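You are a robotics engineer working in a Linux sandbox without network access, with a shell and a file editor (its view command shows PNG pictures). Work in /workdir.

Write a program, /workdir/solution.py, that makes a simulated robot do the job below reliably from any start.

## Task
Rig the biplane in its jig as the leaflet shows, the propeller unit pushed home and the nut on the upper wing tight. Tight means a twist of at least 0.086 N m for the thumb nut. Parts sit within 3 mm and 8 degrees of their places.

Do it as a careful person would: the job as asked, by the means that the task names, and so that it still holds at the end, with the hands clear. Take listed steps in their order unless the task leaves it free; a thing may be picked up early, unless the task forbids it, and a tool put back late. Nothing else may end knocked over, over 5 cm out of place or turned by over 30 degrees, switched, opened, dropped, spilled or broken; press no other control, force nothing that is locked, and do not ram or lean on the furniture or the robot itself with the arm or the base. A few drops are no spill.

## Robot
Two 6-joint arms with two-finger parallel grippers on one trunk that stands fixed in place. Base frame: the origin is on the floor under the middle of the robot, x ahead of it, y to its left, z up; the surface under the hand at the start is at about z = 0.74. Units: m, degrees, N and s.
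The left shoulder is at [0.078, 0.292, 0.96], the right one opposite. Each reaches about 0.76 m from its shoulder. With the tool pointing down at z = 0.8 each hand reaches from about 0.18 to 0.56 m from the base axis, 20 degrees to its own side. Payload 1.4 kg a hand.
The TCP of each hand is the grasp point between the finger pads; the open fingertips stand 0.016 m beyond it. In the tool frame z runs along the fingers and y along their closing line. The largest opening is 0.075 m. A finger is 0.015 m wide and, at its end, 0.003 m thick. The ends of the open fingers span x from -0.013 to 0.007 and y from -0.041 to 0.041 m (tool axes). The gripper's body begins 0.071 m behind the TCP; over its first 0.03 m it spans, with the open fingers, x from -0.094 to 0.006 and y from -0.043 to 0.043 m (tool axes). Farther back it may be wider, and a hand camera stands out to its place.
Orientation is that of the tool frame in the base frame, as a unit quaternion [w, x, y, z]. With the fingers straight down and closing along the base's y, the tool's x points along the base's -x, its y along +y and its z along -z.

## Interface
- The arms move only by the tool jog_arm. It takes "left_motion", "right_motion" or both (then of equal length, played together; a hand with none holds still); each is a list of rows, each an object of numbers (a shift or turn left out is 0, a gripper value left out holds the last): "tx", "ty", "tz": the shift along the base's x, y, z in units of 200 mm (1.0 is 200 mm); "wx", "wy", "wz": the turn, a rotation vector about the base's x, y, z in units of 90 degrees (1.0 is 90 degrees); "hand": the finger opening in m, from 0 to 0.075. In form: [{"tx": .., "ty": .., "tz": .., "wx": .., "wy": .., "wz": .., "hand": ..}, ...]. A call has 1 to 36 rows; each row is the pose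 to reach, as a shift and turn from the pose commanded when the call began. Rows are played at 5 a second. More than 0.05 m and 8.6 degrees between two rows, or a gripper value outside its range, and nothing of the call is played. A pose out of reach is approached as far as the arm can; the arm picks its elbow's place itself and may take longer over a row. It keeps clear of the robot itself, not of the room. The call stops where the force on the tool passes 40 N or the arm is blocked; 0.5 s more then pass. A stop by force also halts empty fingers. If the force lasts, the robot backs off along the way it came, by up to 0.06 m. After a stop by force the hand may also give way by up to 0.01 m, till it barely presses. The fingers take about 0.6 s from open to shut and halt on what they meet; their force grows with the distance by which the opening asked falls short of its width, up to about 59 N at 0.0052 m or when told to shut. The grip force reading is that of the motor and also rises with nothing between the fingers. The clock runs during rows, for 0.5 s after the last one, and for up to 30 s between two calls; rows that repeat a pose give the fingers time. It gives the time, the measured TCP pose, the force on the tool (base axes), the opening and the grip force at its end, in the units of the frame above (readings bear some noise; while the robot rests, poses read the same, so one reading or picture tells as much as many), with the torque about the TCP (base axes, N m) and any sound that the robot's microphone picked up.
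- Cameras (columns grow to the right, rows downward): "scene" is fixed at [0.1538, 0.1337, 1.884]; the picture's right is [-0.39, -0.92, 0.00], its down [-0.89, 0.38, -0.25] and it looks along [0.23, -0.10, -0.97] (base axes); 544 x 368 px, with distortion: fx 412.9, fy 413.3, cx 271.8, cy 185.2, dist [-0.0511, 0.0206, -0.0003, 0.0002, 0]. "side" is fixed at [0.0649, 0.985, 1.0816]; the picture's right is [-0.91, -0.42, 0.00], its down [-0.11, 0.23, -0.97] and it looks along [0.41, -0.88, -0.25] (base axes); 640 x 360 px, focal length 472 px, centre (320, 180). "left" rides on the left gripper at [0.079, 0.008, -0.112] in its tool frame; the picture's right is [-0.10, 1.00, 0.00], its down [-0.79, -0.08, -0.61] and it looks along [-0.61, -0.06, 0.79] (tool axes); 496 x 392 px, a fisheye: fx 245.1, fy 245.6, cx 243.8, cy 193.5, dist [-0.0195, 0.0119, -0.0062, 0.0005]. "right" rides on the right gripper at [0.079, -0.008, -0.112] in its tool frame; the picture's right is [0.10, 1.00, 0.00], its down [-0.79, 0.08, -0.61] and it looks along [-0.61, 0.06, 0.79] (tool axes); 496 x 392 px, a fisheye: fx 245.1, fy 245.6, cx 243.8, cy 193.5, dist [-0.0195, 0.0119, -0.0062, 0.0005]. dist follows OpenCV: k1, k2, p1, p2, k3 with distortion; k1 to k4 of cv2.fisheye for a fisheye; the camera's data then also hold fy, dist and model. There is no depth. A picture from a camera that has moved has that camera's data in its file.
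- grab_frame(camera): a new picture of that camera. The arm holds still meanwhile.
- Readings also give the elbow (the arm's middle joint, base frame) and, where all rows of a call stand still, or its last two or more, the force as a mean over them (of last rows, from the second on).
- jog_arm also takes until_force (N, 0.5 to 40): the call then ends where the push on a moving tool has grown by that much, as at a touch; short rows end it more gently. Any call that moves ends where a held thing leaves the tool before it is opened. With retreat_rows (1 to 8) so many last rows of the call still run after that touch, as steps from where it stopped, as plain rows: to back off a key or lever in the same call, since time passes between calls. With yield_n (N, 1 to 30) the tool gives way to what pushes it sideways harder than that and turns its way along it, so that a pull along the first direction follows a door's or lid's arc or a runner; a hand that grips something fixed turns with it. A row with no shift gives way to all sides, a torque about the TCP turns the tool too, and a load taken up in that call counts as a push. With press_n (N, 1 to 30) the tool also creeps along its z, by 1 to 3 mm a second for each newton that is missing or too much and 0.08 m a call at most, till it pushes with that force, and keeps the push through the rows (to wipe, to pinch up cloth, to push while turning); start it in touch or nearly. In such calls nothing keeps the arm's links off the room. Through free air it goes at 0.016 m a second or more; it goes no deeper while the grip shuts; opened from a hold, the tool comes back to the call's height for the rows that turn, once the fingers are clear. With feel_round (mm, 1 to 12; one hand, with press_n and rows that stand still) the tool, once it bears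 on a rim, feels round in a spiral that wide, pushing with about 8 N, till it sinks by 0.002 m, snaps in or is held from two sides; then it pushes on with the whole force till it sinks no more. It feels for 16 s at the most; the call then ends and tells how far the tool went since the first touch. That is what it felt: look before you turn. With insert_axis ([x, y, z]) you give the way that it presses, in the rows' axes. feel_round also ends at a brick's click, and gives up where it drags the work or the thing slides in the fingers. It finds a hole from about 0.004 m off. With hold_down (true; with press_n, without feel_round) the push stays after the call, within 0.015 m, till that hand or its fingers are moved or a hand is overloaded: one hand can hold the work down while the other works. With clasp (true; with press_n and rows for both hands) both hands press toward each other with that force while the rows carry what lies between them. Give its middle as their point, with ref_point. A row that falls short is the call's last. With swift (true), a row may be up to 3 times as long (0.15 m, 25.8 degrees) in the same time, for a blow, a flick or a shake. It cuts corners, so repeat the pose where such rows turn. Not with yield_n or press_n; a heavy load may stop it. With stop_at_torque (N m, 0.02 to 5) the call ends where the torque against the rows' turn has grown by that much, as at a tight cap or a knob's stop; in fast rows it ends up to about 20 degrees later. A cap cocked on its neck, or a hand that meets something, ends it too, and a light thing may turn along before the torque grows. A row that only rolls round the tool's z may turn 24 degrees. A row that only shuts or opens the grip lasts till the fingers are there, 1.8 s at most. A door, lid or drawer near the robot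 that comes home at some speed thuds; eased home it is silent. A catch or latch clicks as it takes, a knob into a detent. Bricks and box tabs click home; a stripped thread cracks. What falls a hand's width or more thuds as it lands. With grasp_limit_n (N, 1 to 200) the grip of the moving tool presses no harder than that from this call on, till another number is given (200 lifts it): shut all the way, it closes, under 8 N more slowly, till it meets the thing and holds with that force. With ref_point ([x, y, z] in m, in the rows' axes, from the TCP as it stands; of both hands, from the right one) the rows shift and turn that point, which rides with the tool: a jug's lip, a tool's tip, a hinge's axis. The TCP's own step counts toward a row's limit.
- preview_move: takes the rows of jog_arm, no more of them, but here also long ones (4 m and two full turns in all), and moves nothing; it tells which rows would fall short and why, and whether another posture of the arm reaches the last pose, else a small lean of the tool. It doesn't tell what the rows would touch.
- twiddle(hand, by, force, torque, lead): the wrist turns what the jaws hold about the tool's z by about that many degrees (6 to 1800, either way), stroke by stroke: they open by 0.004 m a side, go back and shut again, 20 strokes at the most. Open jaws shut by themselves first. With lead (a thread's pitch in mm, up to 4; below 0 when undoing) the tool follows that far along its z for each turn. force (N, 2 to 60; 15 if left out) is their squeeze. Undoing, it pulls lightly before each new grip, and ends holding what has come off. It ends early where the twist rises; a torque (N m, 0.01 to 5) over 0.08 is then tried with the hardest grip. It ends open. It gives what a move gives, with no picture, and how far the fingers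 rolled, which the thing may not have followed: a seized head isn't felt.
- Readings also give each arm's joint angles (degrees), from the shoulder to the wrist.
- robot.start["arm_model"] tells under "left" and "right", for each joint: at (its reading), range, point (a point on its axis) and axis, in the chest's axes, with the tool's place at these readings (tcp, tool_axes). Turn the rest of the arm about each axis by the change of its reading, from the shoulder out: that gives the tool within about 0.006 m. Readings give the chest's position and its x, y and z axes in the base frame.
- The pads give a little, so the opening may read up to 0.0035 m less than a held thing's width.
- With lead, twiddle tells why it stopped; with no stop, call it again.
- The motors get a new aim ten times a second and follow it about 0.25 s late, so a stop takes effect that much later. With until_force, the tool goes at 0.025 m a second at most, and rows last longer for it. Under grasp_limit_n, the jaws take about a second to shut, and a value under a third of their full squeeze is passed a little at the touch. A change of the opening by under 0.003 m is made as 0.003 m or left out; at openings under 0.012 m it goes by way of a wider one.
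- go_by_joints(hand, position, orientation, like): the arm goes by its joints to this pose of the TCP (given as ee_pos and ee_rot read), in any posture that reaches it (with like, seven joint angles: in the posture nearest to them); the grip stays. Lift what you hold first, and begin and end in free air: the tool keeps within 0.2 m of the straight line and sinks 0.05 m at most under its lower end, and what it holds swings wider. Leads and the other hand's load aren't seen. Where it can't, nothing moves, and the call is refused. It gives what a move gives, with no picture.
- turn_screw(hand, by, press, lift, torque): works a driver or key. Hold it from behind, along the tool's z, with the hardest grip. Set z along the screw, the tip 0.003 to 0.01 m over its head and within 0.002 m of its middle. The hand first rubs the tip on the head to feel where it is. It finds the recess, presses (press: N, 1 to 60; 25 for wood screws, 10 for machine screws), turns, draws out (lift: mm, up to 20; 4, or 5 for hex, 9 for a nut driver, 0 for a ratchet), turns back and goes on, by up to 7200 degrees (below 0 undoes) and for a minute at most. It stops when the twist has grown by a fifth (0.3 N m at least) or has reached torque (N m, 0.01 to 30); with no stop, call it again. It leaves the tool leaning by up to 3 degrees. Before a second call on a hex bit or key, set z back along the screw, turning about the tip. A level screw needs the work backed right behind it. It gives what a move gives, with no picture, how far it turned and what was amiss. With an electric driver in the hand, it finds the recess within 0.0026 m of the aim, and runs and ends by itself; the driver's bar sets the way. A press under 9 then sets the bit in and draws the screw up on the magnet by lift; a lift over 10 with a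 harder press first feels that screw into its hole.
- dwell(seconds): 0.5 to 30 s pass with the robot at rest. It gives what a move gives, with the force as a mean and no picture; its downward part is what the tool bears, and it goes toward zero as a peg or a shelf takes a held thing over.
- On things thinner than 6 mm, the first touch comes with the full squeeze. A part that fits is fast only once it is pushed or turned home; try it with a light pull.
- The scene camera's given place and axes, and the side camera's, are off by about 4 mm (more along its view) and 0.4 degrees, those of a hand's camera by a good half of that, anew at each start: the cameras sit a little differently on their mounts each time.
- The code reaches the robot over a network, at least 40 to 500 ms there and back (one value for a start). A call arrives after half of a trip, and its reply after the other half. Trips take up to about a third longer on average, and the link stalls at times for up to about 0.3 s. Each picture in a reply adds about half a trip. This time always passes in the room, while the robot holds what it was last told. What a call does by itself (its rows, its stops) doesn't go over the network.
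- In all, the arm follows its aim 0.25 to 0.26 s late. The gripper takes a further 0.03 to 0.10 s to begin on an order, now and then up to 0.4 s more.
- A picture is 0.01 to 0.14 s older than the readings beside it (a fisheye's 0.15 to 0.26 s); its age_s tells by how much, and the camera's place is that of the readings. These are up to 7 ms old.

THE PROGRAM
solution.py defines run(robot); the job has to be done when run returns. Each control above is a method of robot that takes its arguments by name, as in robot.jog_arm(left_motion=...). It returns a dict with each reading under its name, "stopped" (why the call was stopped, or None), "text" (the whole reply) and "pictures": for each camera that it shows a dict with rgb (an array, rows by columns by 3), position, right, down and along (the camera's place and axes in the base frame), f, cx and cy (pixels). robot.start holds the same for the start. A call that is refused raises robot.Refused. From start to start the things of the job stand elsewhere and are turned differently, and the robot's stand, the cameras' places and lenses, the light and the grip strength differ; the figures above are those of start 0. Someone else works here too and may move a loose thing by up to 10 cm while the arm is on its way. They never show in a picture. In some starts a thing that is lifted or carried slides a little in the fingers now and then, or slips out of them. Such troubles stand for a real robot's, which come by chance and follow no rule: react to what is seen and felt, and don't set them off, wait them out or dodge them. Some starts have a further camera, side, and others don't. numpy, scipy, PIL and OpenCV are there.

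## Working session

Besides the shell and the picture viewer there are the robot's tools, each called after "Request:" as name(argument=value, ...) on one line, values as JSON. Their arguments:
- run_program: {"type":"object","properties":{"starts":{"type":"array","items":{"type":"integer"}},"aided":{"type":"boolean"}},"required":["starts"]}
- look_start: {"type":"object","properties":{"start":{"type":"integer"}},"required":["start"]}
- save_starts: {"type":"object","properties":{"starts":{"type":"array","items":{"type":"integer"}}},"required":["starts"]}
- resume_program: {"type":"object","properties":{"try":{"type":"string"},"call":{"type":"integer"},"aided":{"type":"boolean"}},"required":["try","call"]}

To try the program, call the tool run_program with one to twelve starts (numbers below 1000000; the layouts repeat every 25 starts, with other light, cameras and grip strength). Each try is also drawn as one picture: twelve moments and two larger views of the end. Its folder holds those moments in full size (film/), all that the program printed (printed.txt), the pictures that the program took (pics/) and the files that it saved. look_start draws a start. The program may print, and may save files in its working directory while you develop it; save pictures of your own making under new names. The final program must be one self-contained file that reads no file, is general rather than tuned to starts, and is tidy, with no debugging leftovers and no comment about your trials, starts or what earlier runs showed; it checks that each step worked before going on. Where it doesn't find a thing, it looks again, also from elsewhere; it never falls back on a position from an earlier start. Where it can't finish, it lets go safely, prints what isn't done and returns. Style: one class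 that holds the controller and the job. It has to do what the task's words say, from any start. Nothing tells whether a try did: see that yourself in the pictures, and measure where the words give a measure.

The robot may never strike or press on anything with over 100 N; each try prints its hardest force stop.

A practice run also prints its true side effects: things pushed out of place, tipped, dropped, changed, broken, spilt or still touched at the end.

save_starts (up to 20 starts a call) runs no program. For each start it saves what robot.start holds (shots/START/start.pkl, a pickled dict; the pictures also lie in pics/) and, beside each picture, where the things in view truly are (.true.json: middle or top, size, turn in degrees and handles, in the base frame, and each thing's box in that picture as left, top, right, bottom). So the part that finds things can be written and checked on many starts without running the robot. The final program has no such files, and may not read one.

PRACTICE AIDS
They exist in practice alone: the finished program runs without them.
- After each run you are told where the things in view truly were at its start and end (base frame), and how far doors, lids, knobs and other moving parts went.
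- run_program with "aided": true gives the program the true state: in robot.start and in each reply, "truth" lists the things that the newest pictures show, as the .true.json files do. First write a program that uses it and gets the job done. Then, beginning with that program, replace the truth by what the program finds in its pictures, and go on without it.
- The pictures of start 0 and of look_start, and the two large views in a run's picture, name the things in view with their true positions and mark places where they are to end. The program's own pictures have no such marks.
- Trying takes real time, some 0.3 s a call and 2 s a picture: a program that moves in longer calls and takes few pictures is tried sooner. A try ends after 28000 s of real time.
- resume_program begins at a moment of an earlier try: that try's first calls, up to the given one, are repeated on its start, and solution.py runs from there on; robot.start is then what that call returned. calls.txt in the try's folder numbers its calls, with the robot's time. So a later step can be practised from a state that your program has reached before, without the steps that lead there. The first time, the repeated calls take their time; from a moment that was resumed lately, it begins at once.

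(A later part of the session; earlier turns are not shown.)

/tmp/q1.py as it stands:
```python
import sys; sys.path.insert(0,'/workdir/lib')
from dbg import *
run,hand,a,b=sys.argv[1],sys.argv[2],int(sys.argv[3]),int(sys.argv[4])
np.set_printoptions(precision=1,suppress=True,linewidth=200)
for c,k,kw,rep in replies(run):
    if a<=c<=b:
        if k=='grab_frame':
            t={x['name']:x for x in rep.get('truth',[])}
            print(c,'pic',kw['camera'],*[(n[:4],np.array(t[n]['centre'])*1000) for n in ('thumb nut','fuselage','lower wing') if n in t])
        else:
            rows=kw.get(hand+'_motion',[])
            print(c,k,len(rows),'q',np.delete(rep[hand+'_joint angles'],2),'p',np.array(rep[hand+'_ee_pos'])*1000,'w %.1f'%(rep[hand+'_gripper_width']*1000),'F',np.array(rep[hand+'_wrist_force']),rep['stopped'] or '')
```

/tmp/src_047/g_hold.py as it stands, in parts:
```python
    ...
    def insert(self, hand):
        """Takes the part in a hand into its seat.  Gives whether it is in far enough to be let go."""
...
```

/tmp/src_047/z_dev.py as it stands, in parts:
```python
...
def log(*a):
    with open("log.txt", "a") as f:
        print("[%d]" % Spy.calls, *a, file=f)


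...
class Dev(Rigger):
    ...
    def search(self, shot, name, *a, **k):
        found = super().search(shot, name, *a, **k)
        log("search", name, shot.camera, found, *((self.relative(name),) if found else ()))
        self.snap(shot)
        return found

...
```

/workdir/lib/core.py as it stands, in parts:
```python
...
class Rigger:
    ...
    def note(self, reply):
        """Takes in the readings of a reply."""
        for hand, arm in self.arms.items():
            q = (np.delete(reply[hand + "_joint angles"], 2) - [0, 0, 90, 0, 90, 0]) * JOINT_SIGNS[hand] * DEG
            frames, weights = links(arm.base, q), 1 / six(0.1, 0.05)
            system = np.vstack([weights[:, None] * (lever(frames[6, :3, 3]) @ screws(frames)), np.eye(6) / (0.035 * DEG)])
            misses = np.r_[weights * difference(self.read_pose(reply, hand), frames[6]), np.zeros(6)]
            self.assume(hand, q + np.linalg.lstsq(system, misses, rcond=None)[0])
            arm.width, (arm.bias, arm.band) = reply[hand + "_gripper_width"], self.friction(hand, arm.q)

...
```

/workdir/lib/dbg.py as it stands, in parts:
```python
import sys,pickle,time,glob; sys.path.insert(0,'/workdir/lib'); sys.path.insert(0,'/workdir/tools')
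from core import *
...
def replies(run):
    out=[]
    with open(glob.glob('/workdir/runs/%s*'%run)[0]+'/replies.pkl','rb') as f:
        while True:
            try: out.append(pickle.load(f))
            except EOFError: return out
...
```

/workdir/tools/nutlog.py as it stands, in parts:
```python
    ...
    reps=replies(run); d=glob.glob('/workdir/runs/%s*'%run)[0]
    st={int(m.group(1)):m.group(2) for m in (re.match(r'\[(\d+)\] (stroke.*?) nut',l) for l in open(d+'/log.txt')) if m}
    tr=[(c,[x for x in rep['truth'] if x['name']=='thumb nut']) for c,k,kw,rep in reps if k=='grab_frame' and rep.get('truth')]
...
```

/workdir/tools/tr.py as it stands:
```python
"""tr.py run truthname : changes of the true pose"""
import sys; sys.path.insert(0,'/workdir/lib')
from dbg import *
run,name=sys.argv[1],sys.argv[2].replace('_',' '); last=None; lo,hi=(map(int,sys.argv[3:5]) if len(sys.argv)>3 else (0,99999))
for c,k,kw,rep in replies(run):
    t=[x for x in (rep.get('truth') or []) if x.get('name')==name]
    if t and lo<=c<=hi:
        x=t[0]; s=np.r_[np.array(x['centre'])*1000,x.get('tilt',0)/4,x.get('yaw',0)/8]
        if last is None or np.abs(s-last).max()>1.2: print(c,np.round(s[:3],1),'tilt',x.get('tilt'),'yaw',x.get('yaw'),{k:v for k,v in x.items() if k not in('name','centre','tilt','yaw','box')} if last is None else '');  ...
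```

```bash
cd /workdir; export OMP_NUM_THREADS=1 OPENBLAS_NUM_THREADS=1; cat > /tmp/q2.py <<'EOF'
import sys,re; sys.path.insert(0,'/workdir/lib')
from dbg import *
np.set_printoptions(precision=1,suppress=True,linewidth=220)
import os
for d in sorted(glob.glob('/workdir/runs/04[67]_*')):
    run=os.path.basename(d); L=open(d+'/log.txt').read()
    m=re.search(r'\] stance (\w+) (\[.*\])',L)
    if not m: continue
    hand=m.group(1); R={c:(k,kw,rep) for c,k,kw,rep in replies(run)}
    cs=[int(x) for x in re.findall(r'\[(\d+)\] stroke',L)][:20]
    tips=np.array([[float(v) for v in x.split()] for x in re.findall(r'stroke.*tip \[(.*)\]',L)][:20])
    z=lambda c:R[c][2][hand+'_ee_pos'][2]*1000
    q=lambda c:np.delete(R[c][2][hand+'_joint angles'],2)
    cs=[c for c in cs if all(R[c+i][0]=='jog_arm' for i in(-2,-1,0,1,2) if i!=-2)]
    d1=np.array([z(c)-z(c-1) for c in cs]); d2=np.array([z(c+1)-z(c) for c in cs]); d3=np.array([z(c+2)-z(c+1) for c in cs])
    j=np.array([q(c)-q(c-1) for c in cs])
    print(run[4:],hand[0],m.group(2)[:24],'stroke dz %.1f sd %.1f max %.1f | open %.1f sd %.1f max %.1f | back %.1f sd %.1f | both max %.1f'%(d1.mean(),d1.std(),d1.max(),d2.mean(),d2.std(),d2.max(),d3.mean(),d3.std(),(d1+d2).max()),'dj2,3 %.2f %.2f'%(j[:,1].mean(),j[:,2].mean()),'tipz %.1f..%.1f'%(tips[:,2].min(),tips[:,2].max()))
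EOF
python3 /tmp/q2.py
```

```text
start400 l [-25.03  37.91 -10.76  5 stroke dz 0.8 sd 0.2 max 1.2 | open 0.1 sd 0.1 max 0.2 | back -0.4 sd 0.2 | both max 1.4 dj2,3 -0.04 -0.00 tipz -1.6..2.6
start402 r [ 28.57  42.37 -18.08  5 stroke dz -0.5 sd 0.3 max 0.7 | open 0.1 sd 0.1 max 0.2 | back 1.2 sd 0.4 | both max 0.8 dj2,3 0.02 -0.03 tipz -3.0..1.4
start403 l [-23.77  39.9  -13.66  5 stroke dz 1.0 sd 0.2 max 1.3 | open 0.1 sd 0.0 max 0.1 | back -0.5 sd 0.2 | both max 1.4 dj2,3 0.00 -0.06 tipz -0.6..2.9
start404 r [30.84 33.9  -3.56 53.28 stroke dz 0.1 sd 0.2 max 0.5 | open 0.0 sd 0.0 max 0.1 | back 0.4 sd 0.2 | both max 0.5 dj2,3 -0.02 0.01 tipz -2.2..1.1
start405 l [-29.03  27.48   6.14  4 stroke dz 0.7 sd 0.2 max 1.2 | open -0.0 sd 0.1 max 0.2 | back -0.5 sd 0.1 | both max 1.2 dj2,3 -0.03 0.01 tipz -0.4..2.8
start411 r [ 43.26  43.35 -20.81  5 stroke dz -0.3 sd 0.2 max 0.1 | open 0.1 sd 0.1 max 0.4 | back 1.1 sd 0.2 | both max 0.2 dj2,3 0.04 -0.16 tipz -2.3..1.2
start413 l [-36.16  50.92 -32.97  6 stroke dz 0.5 sd 0.2 max 0.8 | open 0.1 sd 0.1 max 0.3 | back 0.0 sd 0.2 | both max 1.0 dj2,3 -0.03 0.02 tipz -1.8..1.6
start416 r [ 31.7   50.77 -33.45  5 stroke dz -0.3 sd 0.4 max 0.7 | open -0.1 sd 0.3 max 0.5 | back -0.6 sd 0.7 | both max 0.6 dj2,3 0.19 -0.48 tipz -2.4..0.8
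start418 l [-28.13  28.61   4.26  4 stroke dz 0.3 sd 0.2 max 0.6 | open 0.0 sd 0.1 max 0.3 | back -0.1 sd 0.2 | both max 0.7 dj2,3 -0.03 0.00 tipz -1.2..2.2
start421 r [ 26.25  45.37 -22.21  6 stroke dz 0.6 sd 0.2 max 1.0 | open 0.0 sd 0.0 max 0.1 | back -0.0 sd 0.1 | both max 1.0 dj2,3 -0.08 0.06 tipz -3.1..1.1
start422 r [ 34.04  47.24 -26.81  5 stroke dz -0.2 sd 0.3 max 0.8 | open 0.0 sd 0.1 max 0.2 | back 0.6 sd 0.4 | both max 0.8 dj2,3 -0.01 -0.06 tipz -2.6..1.2
start424 l [-25.93  38.65 -11.58  5 stroke dz 1.5 sd 0.2 max 2.0 | open 0.0 sd 0.1 max 0.1 | back -1.0 sd 0.2 | both max 2.1 dj2,3 -0.04 -0.01 tipz -2.1..2.9
start501 l [-38.67  44.14 -21.26  6 stroke dz 1.7 sd 0.2 max 2.2 | open 0.0 sd 0.0 max 0.1 | back -1.5 sd 0.1 | both max 2.2 dj2,3 -0.01 -0.04 tipz -0.8..2.7
start506 l [-36.56  51.71 -34.45  6 stroke dz 1.3 sd 0.5 max 3.1 | open 0.1 sd 0.1 max 0.4 | back -0.7 sd 0.3 | both max 3.2 dj2,3 -0.03 -0.08 tipz -1.8..2.6
start507 r [31.32 32.58 -1.56 50.99 stroke dz -0.0 sd 0.2 max 0.3 | open 0.1 sd 0.1 max 0.2 | back 0.7 sd 0.2 | both max 0.4 dj2,3 0.01 -0.08 tipz -2.4..1.6
start508 l [-35.27  56.36 -43.09  7 stroke dz 0.9 sd 0.2 max 1.4 | open 0.0 sd 0.0 max 0.1 | back -0.5 sd 0.1 | both max 1.5 dj2,3 0.05 -0.20 tipz -0.9..2.0
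start510 l [-33.12  34.79  -5.39  5 stroke dz 1.0 sd 0.2 max 1.4 | open 0.0 sd 0.1 max 0.2 | back -0.6 sd 0.1 | both max 1.4 dj2,3 -0.01 -0.05 tipz -1.5..2.8
start511 r [ 43.23  43.75 -21.9   5 stroke dz -0.4 sd 0.2 max 0.0 | open -0.0 sd 0.1 max 0.1 | back 1.7 sd 0.3 | both max 0.0 dj2,3 -0.01 -0.13 tipz -3.3..1.3
start512 r [ 33.34  51.99 -34.71  6 stroke dz -0.8 sd 0.2 max -0.5 | open 0.0 sd 0.1 max 0.2 | back 1.5 sd 0.2 | both max -0.4 dj2,3 -0.02 0.00 tipz -2.7..1.0
start515 l [-30.85  45.4  -23.19  5 stroke dz 1.6 sd 1.4 max 7.5 | open 0.0 sd 0.2 max 0.3 | back -1.2 sd 0.2 | both max 7.8 dj2,3 -0.01 -0.07 tipz 0.0..4.8
start517 r [ 39.01  56.97 -44.92  6 stroke dz 2.1 sd 2.0 max 5.1 | open 0.6 sd 1.0 max 3.3 | back -0.8 sd 2.1 | both max 7.7 dj2,3 0.01 -0.53 tipz -2.1..4.3
start519 l [-32.93  35.96  -6.91  5 stroke dz 0.2 sd 0.3 max 0.7 | open 0.0 sd 0.1 max 0.1 | back 0.1 sd 0.2 | both max 0.8 dj2,3 -0.01 -0.05 tipz -2.3..2.5
start520 r [ 28.75  39.03 -12.66  5 stroke dz -0.3 sd 0.2 max 0.1 | open 0.1 sd 0.1 max 0.3 | back 0.9 sd 0.2 | both max 0.2 dj2,3 -0.02 -0.06 tipz -2.9..1.3
```

```bash
cd /workdir; export OMP_NUM_THREADS=1 OPENBLAS_NUM_THREADS=1; for s in 507 511 514; do echo == $s; grep -E "(search|plan|take|refit) nut|MARK (entered|inserted|fitted) nut|confirm nut" runs/047_start$s/log.txt | cut -c1-170 | head -14; python3 tools/tr.py 047_start$s thumb_nut 0 850 | cut -c1-100 | head -16; done
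```

```text
== 507
[3] search nut scene True [ -99.67 -237.58    9.78  134.81   -0.     90.  ]
[25] refit nut 0.29 -> 0.40 [-0.14  1.8  -0.46 -1.8   2.03 -9.05]
[57] search nut right True [-103.08 -237.54    9.67  120.59    1.97   91.03]
[59] plan nut right seat 5.1 lean 7 77 at [0.   0.   9.95] 3.2s
[211] refit nut 0.30 -> 0.57 [ 0.1   1.88 -2.93  1.06 -4.24 -7.88]
[730] refit nut 0.33 -> 0.54 [ 0.34 -1.51  0.85 -0.09  1.11  0.66]
[796] plan nut right seat 4.2 lean 4 82 at [ 0.    0.   10.74] 3.2s
[807] take nut True width 17.9 force 29.0 off plan [ 0.02  0.1  -1.06  0.08 -0.84  0.43]
[814] refit nut 0.41 -> 0.79 [-0.64 -0.35 -1.55 -1.88  0.82  0.22]
[837] MARK entered nut clock 1445.8 cpu 269 23:29:03
[837] MARK inserted nut clock 1445.8 cpu 269 23:29:03
[841] refit nut 0.17 -> 0.66 [-0.55  0.26 -7.75  2.08 -1.65 -5.95]
[841]     confirm nut gaps [-1.66  0.06 -7.22] rot [-0.05 -0.3  -6.03] doubt 2.47
[841] MARK fitted nut clock 1450.6 cpu 271 23:29:09
1 [ 320. -317.  749.] tilt 90 yaw -86.0 {'size': [0.02, 0.02, 0.013], 'foot_top_z': [0.736, 0.762]}
806 [ 322. -316.  776.] tilt 91 yaw -89.0 
808 [403. -83. 874.] tilt 172 yaw -89.0 
809 [399. -85. 869.] tilt 173 yaw -89.0 
817 [404. -83. 871.] tilt 177 yaw -90.0 
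822 [403. -83. 865.] tilt 176 yaw -90.0 
826 [403. -84. 863.] tilt 176 yaw -90.0 
833 [402. -84. 860.] tilt 176 yaw -90.0 
834 [401. -84. 858.] tilt 176 yaw -90.0 
838 [401. -85. 849.] tilt 180 yaw -90.0 
850 [402. -85. 850.] tilt 180 yaw -77.0 
== 511
[3] search nut scene True [  64.86 -286.44    9.78  138.37    0.     90.03]
[33] refit nut 0.31 -> 0.42 [ 0.32 -0.71 -0.25  0.56 -0.37  1.32]
[43] refit nut 0.31 -> 0.42 [-0.19 -1.28 -0.46 -0.78  0.4  -0.75]
[56] search nut right True [  70.27 -290.23   10.16 -176.83    0.01   89.96]
[56] plan nut right seat 3.5 lean 32 45 at [0.   0.   7.78] 3.7s
[763] plan nut right spot 49.2 lean 7 3 at [0.   0.   9.01] 9.2s
[774] take nut True width 17.7 force 29.2 off plan [-0.43 -0.76  0.31  2.59  0.28 -0.61]
[777] refit nut 0.28 -> 0.50 [ 0.49 -0.55 -0.98 -0.68 -0.36 -0.07]
[787] search nut right True [  13.55 -304.79   14.87   14.86   -0.05   89.97]
[787] plan nut right seat 2.6 lean 24 64 at [0.  0.  8.3] 3.5s
[800] take nut True width 17.7 force 28.7 off plan [ 0.06  0.04 -0.37  2.2   0.62 -0.43]
[830] MARK entered nut clock 1430.5 cpu 247 23:27:38
[832] refit nut 0.12 -> 0.46 [ 1.58  0.25 -1.24  0.14 -4.   -0.29]
[833] MARK inserted nut clock 1433.9 cpu 248 23:27:47
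1 [ 486. -269.  749.] tilt 90 yaw 7.0 {'size': [0.02, 0.02, 0.013], 'foot_top_z': [0.736, 0.762]}
772 [ 484. -270.  750.] tilt 87 yaw 2.0 
773 [ 484. -270.  774.] tilt 87 yaw 2.0 
775 [ 423. -307.  776.] tilt 85 yaw 178.0 
776 [ 430. -299.  775.] tilt 86 yaw -164.0 
778 [ 430. -296.  754.] tilt 87 yaw -164.0 
798 [ 430. -296.  756.] tilt 90 yaw -164.0 
799 [ 430. -296.  780.] tilt 90 yaw -164.0 
801 [397.  14. 870.] tilt 1 yaw -47.0 
802 [399.  16. 863.] tilt 1 yaw -47.0 
810 [399.  15. 860.] tilt 0 yaw -47.0 
814 [403.  16. 865.] tilt 1 yaw -47.0 
817 [402.  15. 862.] tilt 1 yaw -47.0 
824 [402.  14. 859.] tilt 1 yaw -48.0 
825 [402.  14. 856.] tilt 1 yaw -48.0 
826 [402.  14. 854.] tilt 0 yaw -48.0 
== 514
[3] search nut scene True [ -21.3  -448.98    0.04 -176.88   -0.02   -0.04]
[65] refit nut 0.29 -> 0.42 [-0.05  0.1  -0.63  1.06 -4.69 -0.04]
[70] search nut right True [ -19.55 -442.57    9.96  -11.67   -0.02   90.06]
[72] plan nut right seat 3.4 lean 3 78 at [0.   0.   8.63] 3.2s
1 [ 445. -484.  749.] tilt 90 yaw 174.0 {'size': [0.02, 0.02, 0.013], 'foot_top_z': [0.736, 0.762]}
```

```bash
cd /workdir; export OMP_NUM_THREADS=1 OPENBLAS_NUM_THREADS=1; awk -F'[][]' '$2>=188 && $2<=265' runs/047_start514/log.txt | grep -v nudge | cut -c1-190; python3 tools/tr.py 047_start514 tailplane 188 270 | cut -c1-100
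```

```text
[188] look left q 0.64 jig 129/0.63 LW 117/0.60 tai 9/0.37 LS 11/0.80 RS 7/0.62 UW 52/0.65 fus 135/0.59
[188]     confirm fuselage gaps [ 0.55 -0.5   0.03  0.57 -0.23 -0.17] rot [-0.17  0.13  0.16] doubt 0.39
[188] MARK fitted fuselage clock 418.6 cpu 88 23:03:10
[191] look left q 0.58 jig 77/0.57 LW 48/0.45 tai 73/0.41 UW 147/0.65 fus 44/0.52
[191] inspect tailplane True [ 92.14 305.09  14.59  -0.06  -0.24   0.03] doubt 0.4
[191] plan tailplane left hand 11.5 lean 7 7 at [ 0.  12.3  3.3] 13.0s
[194] look left q 0.78 tai 72/0.76 UW 55/0.72
[195] settle left True [-1.38  0.28 -0.06  0.06  0.66 -0.06] in 1
[196] look left q 0.77 tai 77/0.76 UW 55/0.72
[202] settle left False [ 0.77 -1.13  2.56  1.25 -0.07  0.14] in 6
[203] look left q 0.75 tai 85/0.76 UW 65/0.63
[206] look left q 0.78 UW 61/0.73 tai 70/0.69
[206] take tailplane True width 37.2 force 27.4 off plan [-0.21  0.6   2.1   1.34  0.48  0.63]
[206] plan tailplane right seat 9.2 lean 73 72 at [  0.  -16.    1.5] 4.5s
[208] look left q 0.60 jig 68/0.68 LW 45/0.32 LS 10/0.78 RS 5/0.83 fus 76/0.48 pyl 7/0.66 tai 59/0.59
[213] look right q 0.68 jig 25/0.83 LW 52/0.58 UW 38/0.61 tai 23/0.74
[214] settle right True [ 0.45  1.68 -0.51  0.17  0.11 -0.34] in 1
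[215] look right q 0.69 jig 27/0.82 LW 55/0.56 UW 41/0.57 tai 22/0.71
[216] settle right True [ 0.17  1.03  0.04  0.12 -0.06 -0.12] in 1
[217] look right q 0.70 jig 26/0.83 LW 55/0.57 UW 45/0.59 tai 21/0.65
[221] look left q 0.62 jig 46/0.64 LW 41/0.38 LS 7/0.85 UW 11/0.77 fus 37/0.51 tai 49/0.51
[222] look right q 0.70 jig 26/0.83 LW 55/0.59 UW 44/0.60 tai 34/0.72
[222] take tailplane True width 36.3 force 24.9 off plan [ 0.89  1.35 -0.37  1.48 -3.03 -1.47]
[227] look right q 0.55 jig 149/0.52 LW 50/0.40 UW 19/0.47 fus 137/0.58 tai 34/0.55
[231] refit tailplane 0.42 -> 0.54 [ 0.06  0.14  0.13  0.45 -0.08 -0.04]
[231] look right q 0.55 jig 156/0.50 LW 52/0.41 UW 19/0.46 fus 132/0.60 tai 31/0.54
[232] look left q 0.57 jig 60/0.62 LW 73/0.51 UW 6/0.51 fus 146/0.56 tai 54/0.52
[232] guard 1585 0.018 [0.65 0.66 0.68] [1.24 1.19 1.45]
[236] look left q 0.69 jig 78/0.59 LW 89/0.55 LS 4/0.82 fus 237/0.72 tai 40/0.60
[239] settle left True [ 0.25 -0.05 -0.29  0.26  0.49  0.14] in 3
[240] look left q 0.69 jig 77/0.60 LW 91/0.56 LS 5/0.84 fus 245/0.71 tai 35/0.63
[241] settle left True [ 0.23 -0.21  0.94 -0.16 -0.02  0.14] in 1
[241] guarding at [-42.13   1.23  28.  ] way [ 0.03 -0.24 -0.97] [-0.23  0.21 -0.94  0.16  0.02 -0.14]
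[241] MARK ready tailplane clock 565.5 cpu 114 23:06:01
[242] look right q 0.55 jig 157/0.52 LW 49/0.39 UW 15/0.52 fus 133/0.60 tai 32/0.53
[243] look left q 0.67 jig 78/0.55 LW 92/0.54 fus 248/0.71 tai 36/0.56
[243]     miss 4.23 gaps [ 0.35 -1.67 21.84  0.34 -1.97 22.47] rot [-0.61 -1.38 -0.67] doubt 0.45
[245] refit tailplane 0.01 -> 0.69 [-0.05  3.32  3.89 12.28  0.17 -0.65]
[245] look right q 0.53 jig 198/0.55 LW 51/0.67 UW 14/0.35 fus 123/0.45 tai 10/0.69
[246] look left q 0.65 jig 72/0.57 LW 92/0.52 fus 232/0.67 tai 37/0.56
[246]     miss 18.55 gaps [-17.82   2.52   6.79 -17.88   4.11   6.25] rot [20.09  1.8   3.27] doubt 1.34
[247] STOP jog_arm stopped in row 18 (right hand): the held thing left the tool; the commanded pose is now the measured one
[248] TROUBLE the tailplane slipped out of the fingers
[248] MARK trouble clock 577.4 cpu 115 23:06:21
[249] travel right False [-25. -25.  30.  80.   0.   0.] 0.8s
[250] travel right False [-25. -25.  30.  80.   0.   0.] 0.8s
[250] travel right False [-25. -25.  30.  80.   0.   0.] 0.9s
[250] travel right False [-25. -25.  30.  80.   0.   0.] 0.8s
[250] travel right False [  2.53  50.62 -19.41  46.63  51.44   2.46] 0.8s
[250] travel right False [ -1.13  64.91 -31.19  69.02  70.08  15.35] 0.8s
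[250] travel right False [ 31.68  41.7  -41.16  78.28  -4.37 -21.35] 0.9s
[250] travel right False [ 56.03  44.43 -28.79  79.26 -21.53 -47.92] 0.9s
[250]     confirm fuselage gaps [ 0.14 -0.47  0.46  0.2  -0.14 -0.04] rot [0.09 0.33 0.23] doubt 0.24
[250] travel right False [-25. -25.  30.  80.   0.   0.] 0.8s
[250] travel right False [ 47.96  66.59 -32.21  31.74 -62.31 -33.44] 0.9s
[250] travel right False [ 32.7   28.7   -2.23  41.56 -21.85  22.16] 0.9s
[250] travel right False [ 13.08  41.84  -3.76  17.    42.46 -41.45] 0.9s
[250] travel right False [   4.13   57.06  -31.99   66.01   67.66 -100.8 ] 0.9s
[250] travel right False [-25. -25.  30.  80.   0.   0.] 0.9s
[250] travel right False [-25. -25.  30.  80.   0.   0.] 0.9s
[251] look scene q 0.75 jig 58/0.71 LW 47/0.65 fin 8/0.79 LS 11/0.79 RS 11/0.75 UW 49/0.85 fus 51/0.57 pro 14/0.77 pyl 10/0.64 nut 7/0.70 tai 11/0.08
[251] inspect fuselage True [-0.32 -0.61 49.3   0.53  0.39  0.11] doubt 0.3
[251]     confirm lower wing gaps [-0.22 -0.3   0.17 -0.75 -0.3   0.22] rot [0.03 0.06 0.27] doubt 0.26
[251] travel right False [-25. -25.  30.  80.   0.   0.] 0.8s
[251] travel right False [  22.88   40.9   -15.05   54.89   33.25 -110.81] 0.8s
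[251] travel right False [ 14.31  46.76 -17.24  42.37  42.17 -32.33] 0.8s
[251] travel right False [ 27.2   26.52  29.57 -14.49  -5.89  25.3 ] 0.9s
[251] travel right False [  4.43  28.17  26.27  17.21  54.08 -90.12] 0.9s
[251] travel right False [-25. -25.  30.  80.   0.   0.] 0.8s
[251] travel right False [-25. -25.  30.  80.   0.   0.] 0.9s
[252] look scene q 0.75 jig 57/0.73 LW 48/0.64 fin 8/0.80 LS 11/0.77 RS 11/0.76 UW 49/0.85 fus 53/0.57 pro 14/0.77 pyl 10/0.64 nut 7/0.71 tai 11/0.07
[252] inspect lower wing True [-0.49 -0.23 44.98  0.24  0.06  0.01] doubt 0.3
[252] travel right False [-25. -25.  30.  80.   0.   0.] 0.8s
[252] travel right False [ 17.92  47.71 -18.85  30.12  38.14 -50.29] 0.8s
[252] travel right False [ 29.08  53.68 -44.17  63.35  10.12 -32.54] 0.9s
[252] travel right False [17.82 32.24 12.81 22.64  1.32 94.26] 1.2s
[252] travel right False [27.92 37.07  2.48 10.03 -5.95 63.09] 1.0s
[252] travel right False [-25. -25.  30.  80.   0.   0.] 0.9s
[252] travel right False [-25. -25.  30.  80.   0.   0.] 0.9s
[253] look scene q 0.76 jig 58/0.72 LW 47/0.66 fin 8/0.80 LS 11/0.78 RS 11/0.75 UW 49/0.85 fus 52/0.58 pro 14/0.79 pyl 10/0.64 nut 7/0.64 tai 11/0.11
[253] inspect tailplane False
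[253] travel right False [-25. -25.  30.  80.   0.   0.] 0.9s
[254] look scene q 0.76 jig 61/0.73 LW 47/0.66 fin 8/0.79 LS 11/0.77 RS 11/0.77 UW 49/0.85 fus 52/0.58 pro 14/0.79 pyl 10/0.65 nut 7/0.64
[254] search tailplane scene False
[254] travel right False [-25. -25.  30.  80.   0.   0.] 0.9s
[254] travel right False [  8.84  35.73   6.64  55.03  48.67 -96.31] 0.9s
[254] travel right False [ 18.96  49.61 -32.63  76.52  10.5   98.59] 1.1s
[254] travel right False [ -1.45  30.65  32.23  24.5   70.31 -97.87] 1.0s
[254] travel right False [  1.4   49.07 -16.43  57.49  47.09 -83.63] 0.9s
[254] travel right False [-25. -25.  30.  80.   0.   0.] 0.9s
[254] travel right False [ 27.61  33.69  13.19  12.07 -23.35  55.7 ] 1.2s
[254] travel right False [ 26.74  59.61 -45.83  53.72  10.46  10.36] 1.0s
[254] travel right False [ 31.22  39.13  -4.58  26.4    6.4  -60.02] 0.9s
[254] travel right False [ 51.79  53.35 -11.11  22.16 -70.53  71.49] 1.1s
[254] travel right False [-25. -25.  30.  80.   0.   0.] 0.9s
[254] travel right False [-18.17  39.09   4.07  64.72  39.45 -92.35] 0.9s
[254] travel right False [-37.16  37.74   6.07  59.59  58.56 -90.66] 1.0s
[254] travel right False [-7.46 37.65 -7.92 63.09 37.72 -1.34] 1.0s
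[254] travel right False [10.29 16.05 23.27 41.19 -9.25 -4.33] 1.0s
[254] travel right False [-25. -25.  30.  80.   0.   0.] 0.9s
[254] travel right False [ 33.12  36.13  44.58 -48.78 -54.8   54.62] 1.1s
[254] travel right False [  7.36  36.26  50.43 -65.81   3.47  19.6 ] 1.2s
[254] travel right False [ 16.26  21.82  40.26 -13.62 -21.28 -21.42] 1.1s
[254] travel right False [-10.25  33.7   28.47 -19.62  24.68  26.71] 1.0s
[254] travel right False [-25. -25.  30.  80.   0.   0.] 0.9s
[254] travel right False [-25. -25.  30.  80.   0.   0.] 0.9s
[254] travel right False [-25. -25.  30.  80.   0.   0.] 0.9s
[254] travel right False [-25. -25.  30.  80.   0.   0.] 0.9s
[254] travel right False [-25. -25.  30.  80.   0.   0.] 0.9s
[254] travel right False [ 14.61  18.73  38.68  17.04 -46.41  69.71] 1.2s
[254] travel right False [ 26.51  21.59  53.65 -11.73 -60.22  91.34] 1.1s
[254] travel right False [ 14.67  55.53 -22.91  75.87 -42.81  -5.38] 1.1s
[254] travel right False [ 27.24  13.21  52.56  -0.51 -56.55  65.09] 1.0s
[254] travel right False [-25. -25.  30.  80.   0.   0.] 0.9s
[254] travel right False [  8.29  61.71 -39.56  62.15 -20.74 -52.6 ] 0.9s
[254] travel right False [ 15.39  37.22   8.89  23.48 -35.8  -54.35] 0.9s
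[254] travel right False [ 10.63  48.33 -13.26  42.18 -31.95 -65.18] 0.9s
[254] travel right False [ -4.14  35.4    6.43  23.78 -13.45 -60.44] 0.9s
[254] travel right False [-25. -25.  30.  80.   0.   0.] 0.9s
[254] travel right False [-25. -25.  30.  80.   0.   0.] 0.9s
[254] travel right False [-25. -25.  30.  80.   0.   0.] 0.9s
[254] travel right False [-25. -25.  30.  80.   0.   0.] 1.0s
[254] TROUBLE the tailplane wasn't found
[254] MARK trouble clock 587.8 cpu 183 23:08:37
[254] travel right False [-25. -25.  30.  80.   0.   0.] 1.0s
[255] travel right False [-25. -25.  30.  80.   0.   0.] 1.0s
[255] travel right False [-25. -25.  30.  80.   0.   0.] 1.0s
[255] travel right False [-25. -25.  30.  80.   0.   0.] 1.0s
[259] look right q 0.55 jig 141/0.52 LW 88/0.51 fin 3/0.74 LS 8/0.50 RS 8/0.44 UW 31/0.41 fus 163/0.46 pro 5/0.74
[259]     confirm fuselage gaps [ 0.07 -0.58  0.04  0.09  0.09 -0.09] rot [-0.05  0.08  0.44] doubt 0.39
[259]     confirm lower wing gaps [-0.48 -0.23  0.25 -0.57 -0.23  0.1 ] rot [-0.08  0.08  0.05] doubt 0.37
[261] look scene q 0.78 jig 69/0.78 LW 49/0.65 fin 8/0.78 LS 11/0.78 RS 11/0.81 UW 49/0.85 fus 49/0.59 pro 14/0.79 pyl 10/0.65 nut 7/0.41
[261] search tailplane scene False
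[262] SOUND ['heard: thud']
[265] look right q 0.54 jig 69/0.47 LW 136/0.48 UW 13/0.81 fus 181/0.54
[265] search tailplane right False
188 [557. 270. 756.] tilt 0 yaw -90.0 {'size': [0.108, 0.038, 0.003], 'foot_top_z': [0.755, 0.758]}
205 [555. 270. 782.] tilt 0 yaw -90.0 
207 [396. 117. 889.] tilt 60 yaw -131.0 
219 [398. 118. 889.] tilt 61 yaw -133.0 
225 [583. -36. 838.] tilt 2 yaw -90.0 
237 [581. -36. 837.] tilt 2 yaw -90.0 
244 [566. -35. 816.] tilt 17 yaw -90.0 
247 [541. -74. 799.] tilt 79 yaw -110.0 
250 [538. -75. 821.] tilt 79 yaw -111.0 
255 [535. -75. 825.] tilt 78 yaw -110.0 
256 [386.  54. 986.] tilt 100 yaw -162.0 
257 [384.  28. 882.] tilt 96 yaw -172.0 
260 [ 199. -370. 1014.] tilt 91 yaw 160.0 
262 [-123. -201.   48.] tilt 173 yaw -57.0 
263 [-123. -202.   47.] tilt 180 yaw -81.0 
```

```bash
cd /workdir; export OMP_NUM_THREADS=1 OPENBLAS_NUM_THREADS=1; python3 /tmp/q1.py 047_start514 right 223 250 | grep -v pic | cut -c1-150; grep -n "JOINT_LOW\|JOINT_HIGH\|STIFFNESS\|FRICTION\|PULSE" src/a_geometry.py src/b_models.py src/c_vision.py | cut -c1-220; grep -n -A12 "^def joint_room" src/a_geometry.py;  grep -n -A28 "^def joints_for" src/a_geometry.py; python3 - <<'EOF'
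import sys; sys.path.insert(0,'/workdir/lib')
from dbg import *
for c,k,kw,rep in replies('047_start514'):
    if c==244: print(rep['text'][:600]); print(np.round([[r[k] for k in ('tx','ty','tz','wx','wy','wz')] for r in kw['right_motion']]*np.r_[200,200,200,90,90,90],1))
EOF
```

```text
223 jog_arm 0 q [ 61.   27.6 107.1  -2.9 112.7 -44.1] p [382.5  91.4 897.6] w 36.3 F [ 0.2  0.  -0.2] 
224 jog_arm 0 q [ 61.1  27.6 107.   -2.9 112.7 -44.1] p [382.2  91.8 897.8] w 36.3 F [-0.2 -2.7 -0.4] 
225 jog_arm 28 q [  9.1  73.7  36.3  54.6  19.3 -70.3] p [584.9 -70.7 840.8] w 36.0 F [ 5.1 -0.1 -0.2] 
227 dwell 0 q [  9.1  73.7  36.4  54.6  19.2 -70.3] p [584.8 -70.7 840.8] w 36.0 F [ 3.3  0.  -0.4] 
228 jog_arm 0 q [  9.1  73.7  36.4  54.6  19.2 -70.3] p [584.7 -70.7 840.7] w 36.0 F [ 3.7 -0.6 -0.9] 
229 jog_arm 0 q [  9.1  73.7  36.5  54.6  19.2 -70.3] p [584.1 -70.6 840. ] w 36.0 F [ 4.  -0.9  0.3] 
230 jog_arm 0 q [  9.1  73.7  36.5  54.6  19.2 -70.3] p [584.1 -70.6 839.9] w 36.0 F [ 1.4  0.7 -0.2] 
233 jog_arm 0 q [  9.1  73.8  36.4  54.7  19.2 -70.3] p [583.9 -70.7 839.7] w 36.0 F [ 2.  -0.4 -0.3] 
234 jog_arm 0 q [  9.1  73.7  36.5  54.7  19.1 -70.3] p [583.6 -70.7 839.5] w 36.0 F [2.3 0.1 0.4] 
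235 jog_arm 0 q [  9.1  73.7  36.5  54.7  19.1 -70.3] p [583.7 -70.9 839.3] w 36.0 F [ 2.5 -0.5 -0.6] 
237 jog_arm 0 q [  9.1  73.7  36.5  54.7  19.1 -70.4] p [583.6 -70.9 839.3] w 36.0 F [ 0.7 -0.3  0.3] 
238 jog_arm 0 q [  9.1  73.7  36.5  54.7  19.1 -70.4] p [583.5 -70.8 839.3] w 36.0 F [0.4 0.4 0.2] 
239 jog_arm 0 q [  9.1  73.7  36.6  54.7  19.1 -70.4] p [583.5 -70.9 839.2] w 36.0 F [ 1.5  0.2 -0.2] 
241 jog_arm 0 q [  9.1  73.7  36.6  54.7  19.1 -70.4] p [583.4 -70.9 839.2] w 36.0 F [ 1.4 -0.1  0.5] 
244 jog_arm 13 q [  8.8  78.3  35.1  58.5  15.3 -73.8] p [568.  -69.9 812.3] w 36.0 F [0.9 0.5 2.7] 
247 jog_arm 30 q [ 11.5  80.4  33.1  68.   29.9 -70.7] p [534.5 -77.9 769.5] w 2.2 F [ 0.6 -0.4 -0.5] stopped in row 18 (right hand): the held thing l
248 go_by_joints 0 q [ 11.4  80.4  32.9  68.1  29.9 -70.7] p [534.9 -78.1 769.6] w 2.5 F [1.  0.  0.3] 
249 jog_arm 0 q [ 11.4  80.5  32.9  68.1  29.9 -70.7] p [534.9 -78.1 769.6] w 2.2 F [0.3 0.1 0. ] 
250 jog_arm 7 q [ 11.5  78.6  31.6  72.4  29.9 -71. ] p [532.1 -78.  792.5] w 2.2 F [-4.2 -0.7 -0.5] 
src/a_geometry.py:124:JOINT_LOW = np.array([-110, -70, -57, -85, -78, -115]) * DEG
src/a_geometry.py:125:JOINT_HIGH = np.array([110, 110, 78, 85, 78, 115]) * DEG
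src/a_geometry.py:127:STIFFNESS = np.array([80, 80, 80, 10, 10, 10.0])
src/a_geometry.py:129:FRICTION = np.array([[0, 0, 0, 0, 0, 0], [0.6, 0.62, 0.7, 1.4, 1.25, 0.9]]) * DEG
src/a_geometry.py:130:FRICTION_RANGE = FRICTION + np.array([[[-1.2], [-0.5]], [[1.2], [0.8]]]) * DEG
src/a_geometry.py:131:LOAD_FRICTION = np.array([[0, -0.028, -0.03, 0, 0, 0], [0, 0.108, 0.07, 0, 0, 0]]) * DEG
src/a_geometry.py:132:PULSE = np.array([0.95, 2.6, 1.5, 1.5, 1.55, 1.15]) * DEG
src/a_geometry.py:133:PULSE_GAIN = np.array([0.38, 0.7, 0.45, 0.42, 0.45, 0.42])
src/a_geometry.py:186:    return np.minimum(q - JOINT_LOW, JOINT_HIGH - q).min(-1)
src/a_geometry.py:191:    return np.minimum(joint_room(q), (q[..., 2] - JOINT_LOW[2]) / 2)
184:def joint_room(q):
185-    """How far the joints are from the nearest end of a range."""
186-    return np.minimum(q - JOINT_LOW, JOINT_HIGH - q).min(-1)
187-
188-
189-def leeway(q):
190-    """The same, but counting less for a stretched elbow, which has to go far for a little more reach."""
191-    return np.minimum(joint_room(q), (q[..., 2] - JOINT_LOW[2]) / 2)
192-
193-
163:def joints_for(base, tool):
164-    """The joint angles of tool poses; out of reach the elbow's is beyond its range."""
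165-    m = inverse(base) @ tool
166-    wrist = m[..., :3, 3] - TOOL[0] * m[..., :3, 2] - TOOL[1] * m[..., :3, 0]
167-    q1 = np.arctan2(wrist[..., 1], wrist[..., 0])
168-    m = turned(Z, -q1) @ m
169-    along, across = m[..., :3, 2], m[..., :3, 1]
170-    q5 = np.arcsin(np.clip(along[..., 1], -1, 1))
171-    pitch = np.arctan2(-along[..., 2], along[..., 0])
172-    sin, cos = np.sin(pitch), np.cos(pitch)
173-    level = across[..., 1] * np.cos(q5) - (across[..., 0] * cos - across[..., 2] * sin) * np.sin(q5)
174-    q6 = np.arctan2(across[..., 0] * sin + across[..., 2] * cos, level)
175-    r = np.hypot(wrist[..., 0], wrist[..., 1]) - JOINT_PLACES[1][0] - WRIST * cos
176-    z = wrist[..., 2] + WRIST * sin
177-    forearm = np.hypot(*FOREARM)
178-    bend = np.arccos(np.clip((r * r + z * z - UPPER_ARM**2 - forearm**2) / (2 * UPPER_ARM * forearm), -1, 1))
179-    q2 = np.arctan2(r, z) - np.arctan2(forearm * np.sin(bend), UPPER_ARM + forearm * np.cos(bend))
180-    q3 = bend - np.arctan2(*FOREARM)
181-    return np.stack([q1, q2, q3, pitch - q2 - q3, q5, q6], -1)
182-
183-
184-def joint_room(q):
185-    """How far the joints are from the nearest end of a range."""
186-    return np.minimum(q - JOINT_LOW, JOINT_HIGH - q).min(-1)
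187-
188-
189-def leeway(q):
190-    """The same, but counting less for a stretched elbow, which has to go far for a little more reach."""
191-    return np.minimum(joint_room(q), (q[..., 2] - JOINT_LOW[2]) / 2)
clock: 570.1
left_ee_pos: [0.4304, -0.0339, 0.836]
left_ee_rot: [0.074, 0.771, 0.629, -0.06]
left_wrist_force: [-1.3, 0.9, -0.7]
left_torque: [-0.03, -0.01, -0.02]
left_gripper_width: 0.0
left_finger_force: 32.0
left_joint angles: [43.6, 56.1, 0.0, 53.7, 62.6, 82.2, -57.5]
left_elbow: [0.2329, 0.135, 1.107]
right_ee_pos: [0.568, -0.0699, 0.8123]
right_ee_rot: [0.372, -0.556, 0.567, 0.48]
right_wrist_force: [0.9, 0.5, 2.7]
right_torque: [0.15, -0.25, 0.0]
right_gripper_width: 0.036
right_finger_force: 26.6
right_joint angles: [8.8, 78.3, 0.0, 35.1, 58.5, 15.3, -73.8]
right_elbow: [0.3352, -0.25
[[ -4.2   0.7 -14.3  -0.5   1.1   0.3]
 [ -6.3   0.4 -18.2  -0.7   1.9   0.3]
 [ -9.6   0.1 -24.2  -0.8   3.    0.4]
 [-14.3  -0.5 -32.   -1.1   4.6   0.6]
 [-19.8  -1.1 -40.9  -1.3   6.4   0.7]
 [-25.4  -1.8 -49.6  -1.6   8.1   0.9]
 [-30.4  -2.4 -56.9  -1.8   9.7   1. ]
 [-34.2  -2.8 -62.2  -2.   10.8   1.1]
 [-36.7  -3.1 -65.7  -2.1  11.6   1.2]
 [-38.4  -3.3 -68.   -2.2  12.1   1.2]
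 [-38.4  -3.3 -68.   -2.2  12.1   1.2]
 [-38.4  -3.3 -68.   -2.2  12.1   1.2]
 [-31.3  -4.4 -54.6  -2.3  10.3   0.7]]
```

```bash
cd /workdir; export OMP_NUM_THREADS=1 OPENBLAS_NUM_THREADS=1; awk -F'[][]' '($2>=52 && $2<=60)||($2>=791 && $2<=842)' runs/047_start507/log.txt | grep -v "nudge\|swing" | cut -c1-170; cat tools/sn.py; grep -n -A12 "^def nut" src/b_models.py; ls runs/047_start507/snaps | awk '$1>"0050" && $1<"0060" || $1>"0790" && $1<"0842"' | tr '\n' ' '
```

```text
[53] look right q 0.74 fin 27/0.71 LS 39/0.55 RS 45/0.58 fus 13/0.58 pro 121/0.66
[53] search propeller right True [ -49.28 -364.23   30.53   -0.17    0.23    0.4 ]
[53] inspect propeller True [ -49.2  -364.43   30.04   -0.31    0.23   -0.63] doubt 0.7
[53] plan propeller right seat 3.4 lean 13 13 at [-14.     0.     5.73] 10.3s
[55] look right q 0.64 jig 193/0.61 fus 8/0.81 pyl 36/0.60
[55] search pylon right True [-129.26 -109.73    0.44  -99.5    -0.55    0.4 ]
[55] inspect pylon True [-129.41 -109.86   -0.2   -99.09   -2.1     1.23] doubt 1.1
[55] plan pylon right seat 1.1 lean 14 11 at [ 2.49  0.   12.93] 1.9s
[57] look right q 0.60 jig 164/0.44 LW 32/0.29 tai 8/0.58 UW 16/0.59 fus 253/0.70 pro 117/0.55 pyl 26/0.52 nut 16/0.36
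[57] search nut right True [-103.08 -237.54    9.67  120.59    1.97   91.03]
[59] look right q 0.73 jig 113/0.60 fin 9/0.80 LS 16/0.85 RS 15/0.85 fus 204/0.74 pro 33/0.66 nut 14/0.48
[59] inspect nut True [-103.   -237.35    9.12  120.2     2.09   89.4 ] doubt 0.8
[59] plan nut right seat 5.1 lean 7 77 at [0.   0.   9.95] 3.2s
[794] look right q 0.63 jig 65/0.50 LW 57/0.52 LS 6/0.31 RS 10/0.44 UW 36/0.68 fus 69/0.42 pro 22/0.48 pyl 5/0.22 nut 35/0.39
[796] look right q 0.71 jig 45/0.45 LW 39/0.50 RS 6/0.53 nut 28/0.47
[796] inspect nut True [-103.57 -233.9     9.36  102.74    3.65   82.51] doubt 1.3
[796] plan nut right seat 4.2 lean 4 82 at [ 0.    0.   10.74] 3.2s
[799] look right q 0.60 jig 54/0.45 LW 54/0.52 tai 3/0.80 fin 16/0.74 RS 14/0.42 UW 39/0.70 fus 77/0.42 pro 28/0.57 pyl 7/0.37 nut 34/0.46
[800] settle right True [-0.04  0.09  0.64  0.02  0.13 -0.02] in 1
[801] look right q 0.59 jig 58/0.41 LW 45/0.50 fin 12/0.82 RS 16/0.42 UW 33/0.70 fus 72/0.40 pro 14/0.56 pyl 6/0.29 nut 39/0.54
[803] settle right True [ 0.17  0.43 -0.7  -0.3  -0.17  0.37] in 2
[804] look right q 0.59 jig 62/0.46 LW 45/0.48 fin 4/0.74 RS 18/0.55 UW 34/0.79 fus 74/0.44 pro 3/0.41 nut 41/0.38
[807] look right q 0.60 jig 53/0.44 LW 51/0.55 tai 6/0.85 fin 17/0.71 RS 17/0.35 UW 35/0.70 fus 66/0.39 pro 18/0.55 pyl 7/0.31 nut 34/0.47
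[807] take nut True width 17.9 force 29.0 off plan [ 0.02  0.1  -1.06  0.08 -0.84  0.43]
[810] look right q 0.59 jig 26/0.70 LW 35/0.55 tai 18/0.75 fin 16/0.63 LS 7/0.24 RS 82/0.64 UW 67/0.71 fus 98/0.57 pro 49/0.39 pyl 25/0.45 nut 33/0.10
[813] look right q 0.57 jig 24/0.60 LW 35/0.54 tai 18/0.75 fin 16/0.58 LS 7/0.21 RS 82/0.62 UW 67/0.67 fus 101/0.59 pro 50/0.35 pyl 25/0.60 nut 33/0.13
[814] refit nut 0.41 -> 0.79 [-0.64 -0.35 -1.55 -1.88  0.82  0.22]
[814] look left q 0.58 jig 62/0.56 LW 43/0.41 tai 36/0.58 fin 13/0.84 LS 7/0.46 UW 74/0.85 fus 73/0.32 pro 49/0.44 pyl 5/0.24 nut 9/0.79
[814] MARK ready nut clock 1422.9 cpu 264 23:28:25
[815] look right q 0.58 jig 25/0.62 LW 35/0.55 tai 18/0.77 fin 15/0.60 LS 7/0.24 RS 83/0.62 UW 67/0.65 fus 99/0.60 pro 50/0.34 pyl 25/0.59 nut 28/0.13
[816] look left q 0.58 jig 61/0.58 LW 42/0.41 tai 36/0.61 fin 13/0.81 LS 7/0.57 UW 75/0.83 fus 74/0.33 pro 50/0.45 pyl 5/0.24 nut 9/0.75
[816]     miss 5.55 gaps [-3.09 -0.89 12.36] rot [-2.6   1.51  0.47] doubt 0.76
[819] look right q 0.60 jig 22/0.72 LW 32/0.54 tai 15/0.63 fin 15/0.66 LS 4/0.22 RS 94/0.59 UW 56/0.75 fus 103/0.65 pro 53/0.37 pyl 27/0.59 nut 7/0.20
[820] look left q 0.58 jig 61/0.58 LW 42/0.38 tai 30/0.62 fin 13/0.83 LS 7/0.46 UW 74/0.84 fus 75/0.34 pro 50/0.47 pyl 5/0.26 nut 9/0.69
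[820]     miss 0.70 gaps [ 2.5   1.28 13.84] rot [-0.47 -0.98 -0.03] doubt 0.74
[824] look right q 0.59 jig 33/0.64 LW 50/0.44 tai 12/0.60 fin 22/0.75 RS 102/0.65 UW 56/0.73 fus 111/0.57 pro 59/0.47 pyl 26/0.61 nut 4/0.33
[825] look left q 0.58 jig 60/0.62 LW 42/0.39 tai 39/0.61 fin 13/0.84 LS 7/0.46 UW 73/0.83 fus 72/0.34 pro 49/0.47 pyl 5/0.28 nut 10/0.75
[825]     miss 0.57 gaps [0.88 0.78 7.68] rot [-1.19  0.04 -0.03] doubt 0.73
[827] look right q 0.58 jig 35/0.59 LW 55/0.45 tai 13/0.59 fin 13/0.67 RS 101/0.61 UW 57/0.69 fus 115/0.60 pro 57/0.48 pyl 26/0.65
[828] look left q 0.58 jig 59/0.62 LW 41/0.39 tai 39/0.60 fin 12/0.83 LS 7/0.46 UW 73/0.84 fus 71/0.33 pro 48/0.45 pyl 5/0.27 nut 9/0.77
[828]     miss 0.48 gaps [0.7  0.23 6.02] rot [-1.94  0.05 -0.  ] doubt 0.72
[830] look right q 0.58 jig 34/0.54 LW 55/0.43 tai 11/0.61 fin 19/0.74 RS 106/0.62 UW 57/0.69 fus 117/0.60 pro 58/0.49 pyl 26/0.64
[831] look left q 0.57 jig 59/0.60 LW 41/0.35 tai 39/0.61 fin 12/0.83 LS 7/0.45 UW 73/0.83 fus 71/0.32 pro 48/0.44 pyl 5/0.26 nut 9/0.78
[831]     miss 0.42 gaps [0.39 0.25 5.97] rot [-1.86  0.21 -0.03] doubt 0.71
[836] look right q 0.59 jig 35/0.56 LW 75/0.43 tai 10/0.62 fin 20/0.75 RS 98/0.62 UW 56/0.70 fus 134/0.65 pro 61/0.49 pyl 24/0.60
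[837] look left q 0.57 jig 59/0.55 LW 41/0.38 tai 43/0.59 fin 12/0.84 LS 6/0.44 UW 72/0.83 fus 72/0.31 pro 48/0.48 pyl 5/0.32 nut 10/0.74
[837]     swung gaps [-1.19 -0.19  0.48] rot [-2.22  1.17 -0.04] doubt 0.71
[837] MARK entered nut clock 1445.8 cpu 269 23:29:03
[837] MARK inserted nut clock 1445.8 cpu 269 23:29:03
[840] look right q 0.57 jig 29/0.47 LW 83/0.43 tai 17/0.42 fin 6/0.83 RS 75/0.58 UW 88/0.70 fus 110/0.68 pro 41/0.46 pyl 21/0.52 nut 9/0.07
[841] refit nut 0.17 -> 0.66 [-0.55  0.26 -7.75  2.08 -1.65 -5.95]
[841] look left q 0.59 jig 65/0.60 LW 41/0.35 tai 43/0.62 fin 12/0.84 LS 6/0.48 UW 77/0.81 fus 72/0.34 pro 48/0.48 pyl 5/0.31 nut 30/0.66
[841]     confirm nut gaps [-1.66  0.06 -7.22] rot [-0.05 -0.3  -6.03] doubt 2.47
[841] MARK fitted nut clock 1450.6 cpu 271 23:29:09
[841] stance right [31.32 32.58 -1.56 50.99 -1.01 15.86]
"""sn.py run cols scale call[:name[:half_mm]]... -> v/a.png ; 'all' for every snapshot; suffix ! = no dots"""
import sys; sys.path.insert(0,'/workdir/lib')
from dbg import *
import os; os.path.exists('/workdir/v/a.png') and os.remove('/workdir/v/a.png')
run,cols,scale=sys.argv[1],int(sys.argv[2]),float(sys.argv[3]); items=sys.argv[4:]
if items==['all']: items=list(map(str,snaps(run)))
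ims=[]
for it in items:
    dots=not it.endswith('!'); a=it.rstrip('!').split(':'); r,shot=load(run,a[0])
    if len(a)==1: ims.append(draw(r,shot,scale,text='%s %s'%(a[0],shot.camera),dots=dots))
    else:
        nm=a[1].replace('_',' '); off=np.array(eval(a[3]))*MM if len(a)>3 else None
        p=apply(r.where(nm),off) if off is not None else r.where(nm)[:3,3] if nm.endswith('tool') else r.middle(nm)
        ims.append(around(r,shot,p,float(a[2])*MM if len(a)>2 else .05,int(400*scale),text='%s %s'%(a[0],shot.camera),dots=dots))
cv2.imwrite('/workdir/v/a.png',tile(ims,cols))
174:def nut():
175-    neck, top = 3.5, 12.8
176-    return [rod(0, 0, 9.9, neck, top, "yellow", n=20), rod(0, 0, 6.5, 0, neck, "yellow", n=12)] + [mark(ring(0, 0, 2.1, 8), z, "hole") for z in (0, top)]
177-
178-
179-def finger(k, *corners):
180-    """A piece of a finger from corners (x, inner y, outer y, z)."""
181-    return hull([(x, k * y, z) for x, inner, outer, z in corners for y in (inner, outer)], "robot")
182-
183-
184-# Where shut fingers can push: a place (mm), its normal and how far (degrees) that may be from the push.
185-FINGER_FACES = [((0.5, 0, 16), Z, 35)] + [((-2, k * 4.2, 8), (0, k * 0.985, 0.17), 7) for k in BOTH]
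186-FINGERTIP = np.array([(x, y, 16) for x in (-6, 7) for y in (-3, 3)]) * MM
0051.pkl 0053.pkl 0055.pkl 0057.pkl 0059.pkl 0790.pkl 0794.pkl 0796.pkl 0799.pkl 0801.pkl 0804.pkl 0807.pkl 0810.pkl 0813.pkl 0814.pkl 0815.pkl 0816.pkl 0819.pkl 0820.pkl 0824.pkl 0825.pkl 0827.pkl 0828.pkl 0830.pkl 0831.pkl 0836.pkl 0837.pkl 0840.pkl 0841.pkl 
```

```bash
cd /workdir; export OMP_NUM_THREADS=1 OPENBLAS_NUM_THREADS=1; python3 tools/sn.py 047_start507 4 0.75 57:nut:22! 59:nut:22! 794:nut:22! 796:nut:22! 801:nut:22! 810:nut:22! 814:nut:22! 841:nut:22! 57:nut:22 59:nut:22 794:nut:22 796:nut:22 801:nut:22 810:nut:22 814:nut:22 841:nut:22
```

```text
(no output)
```

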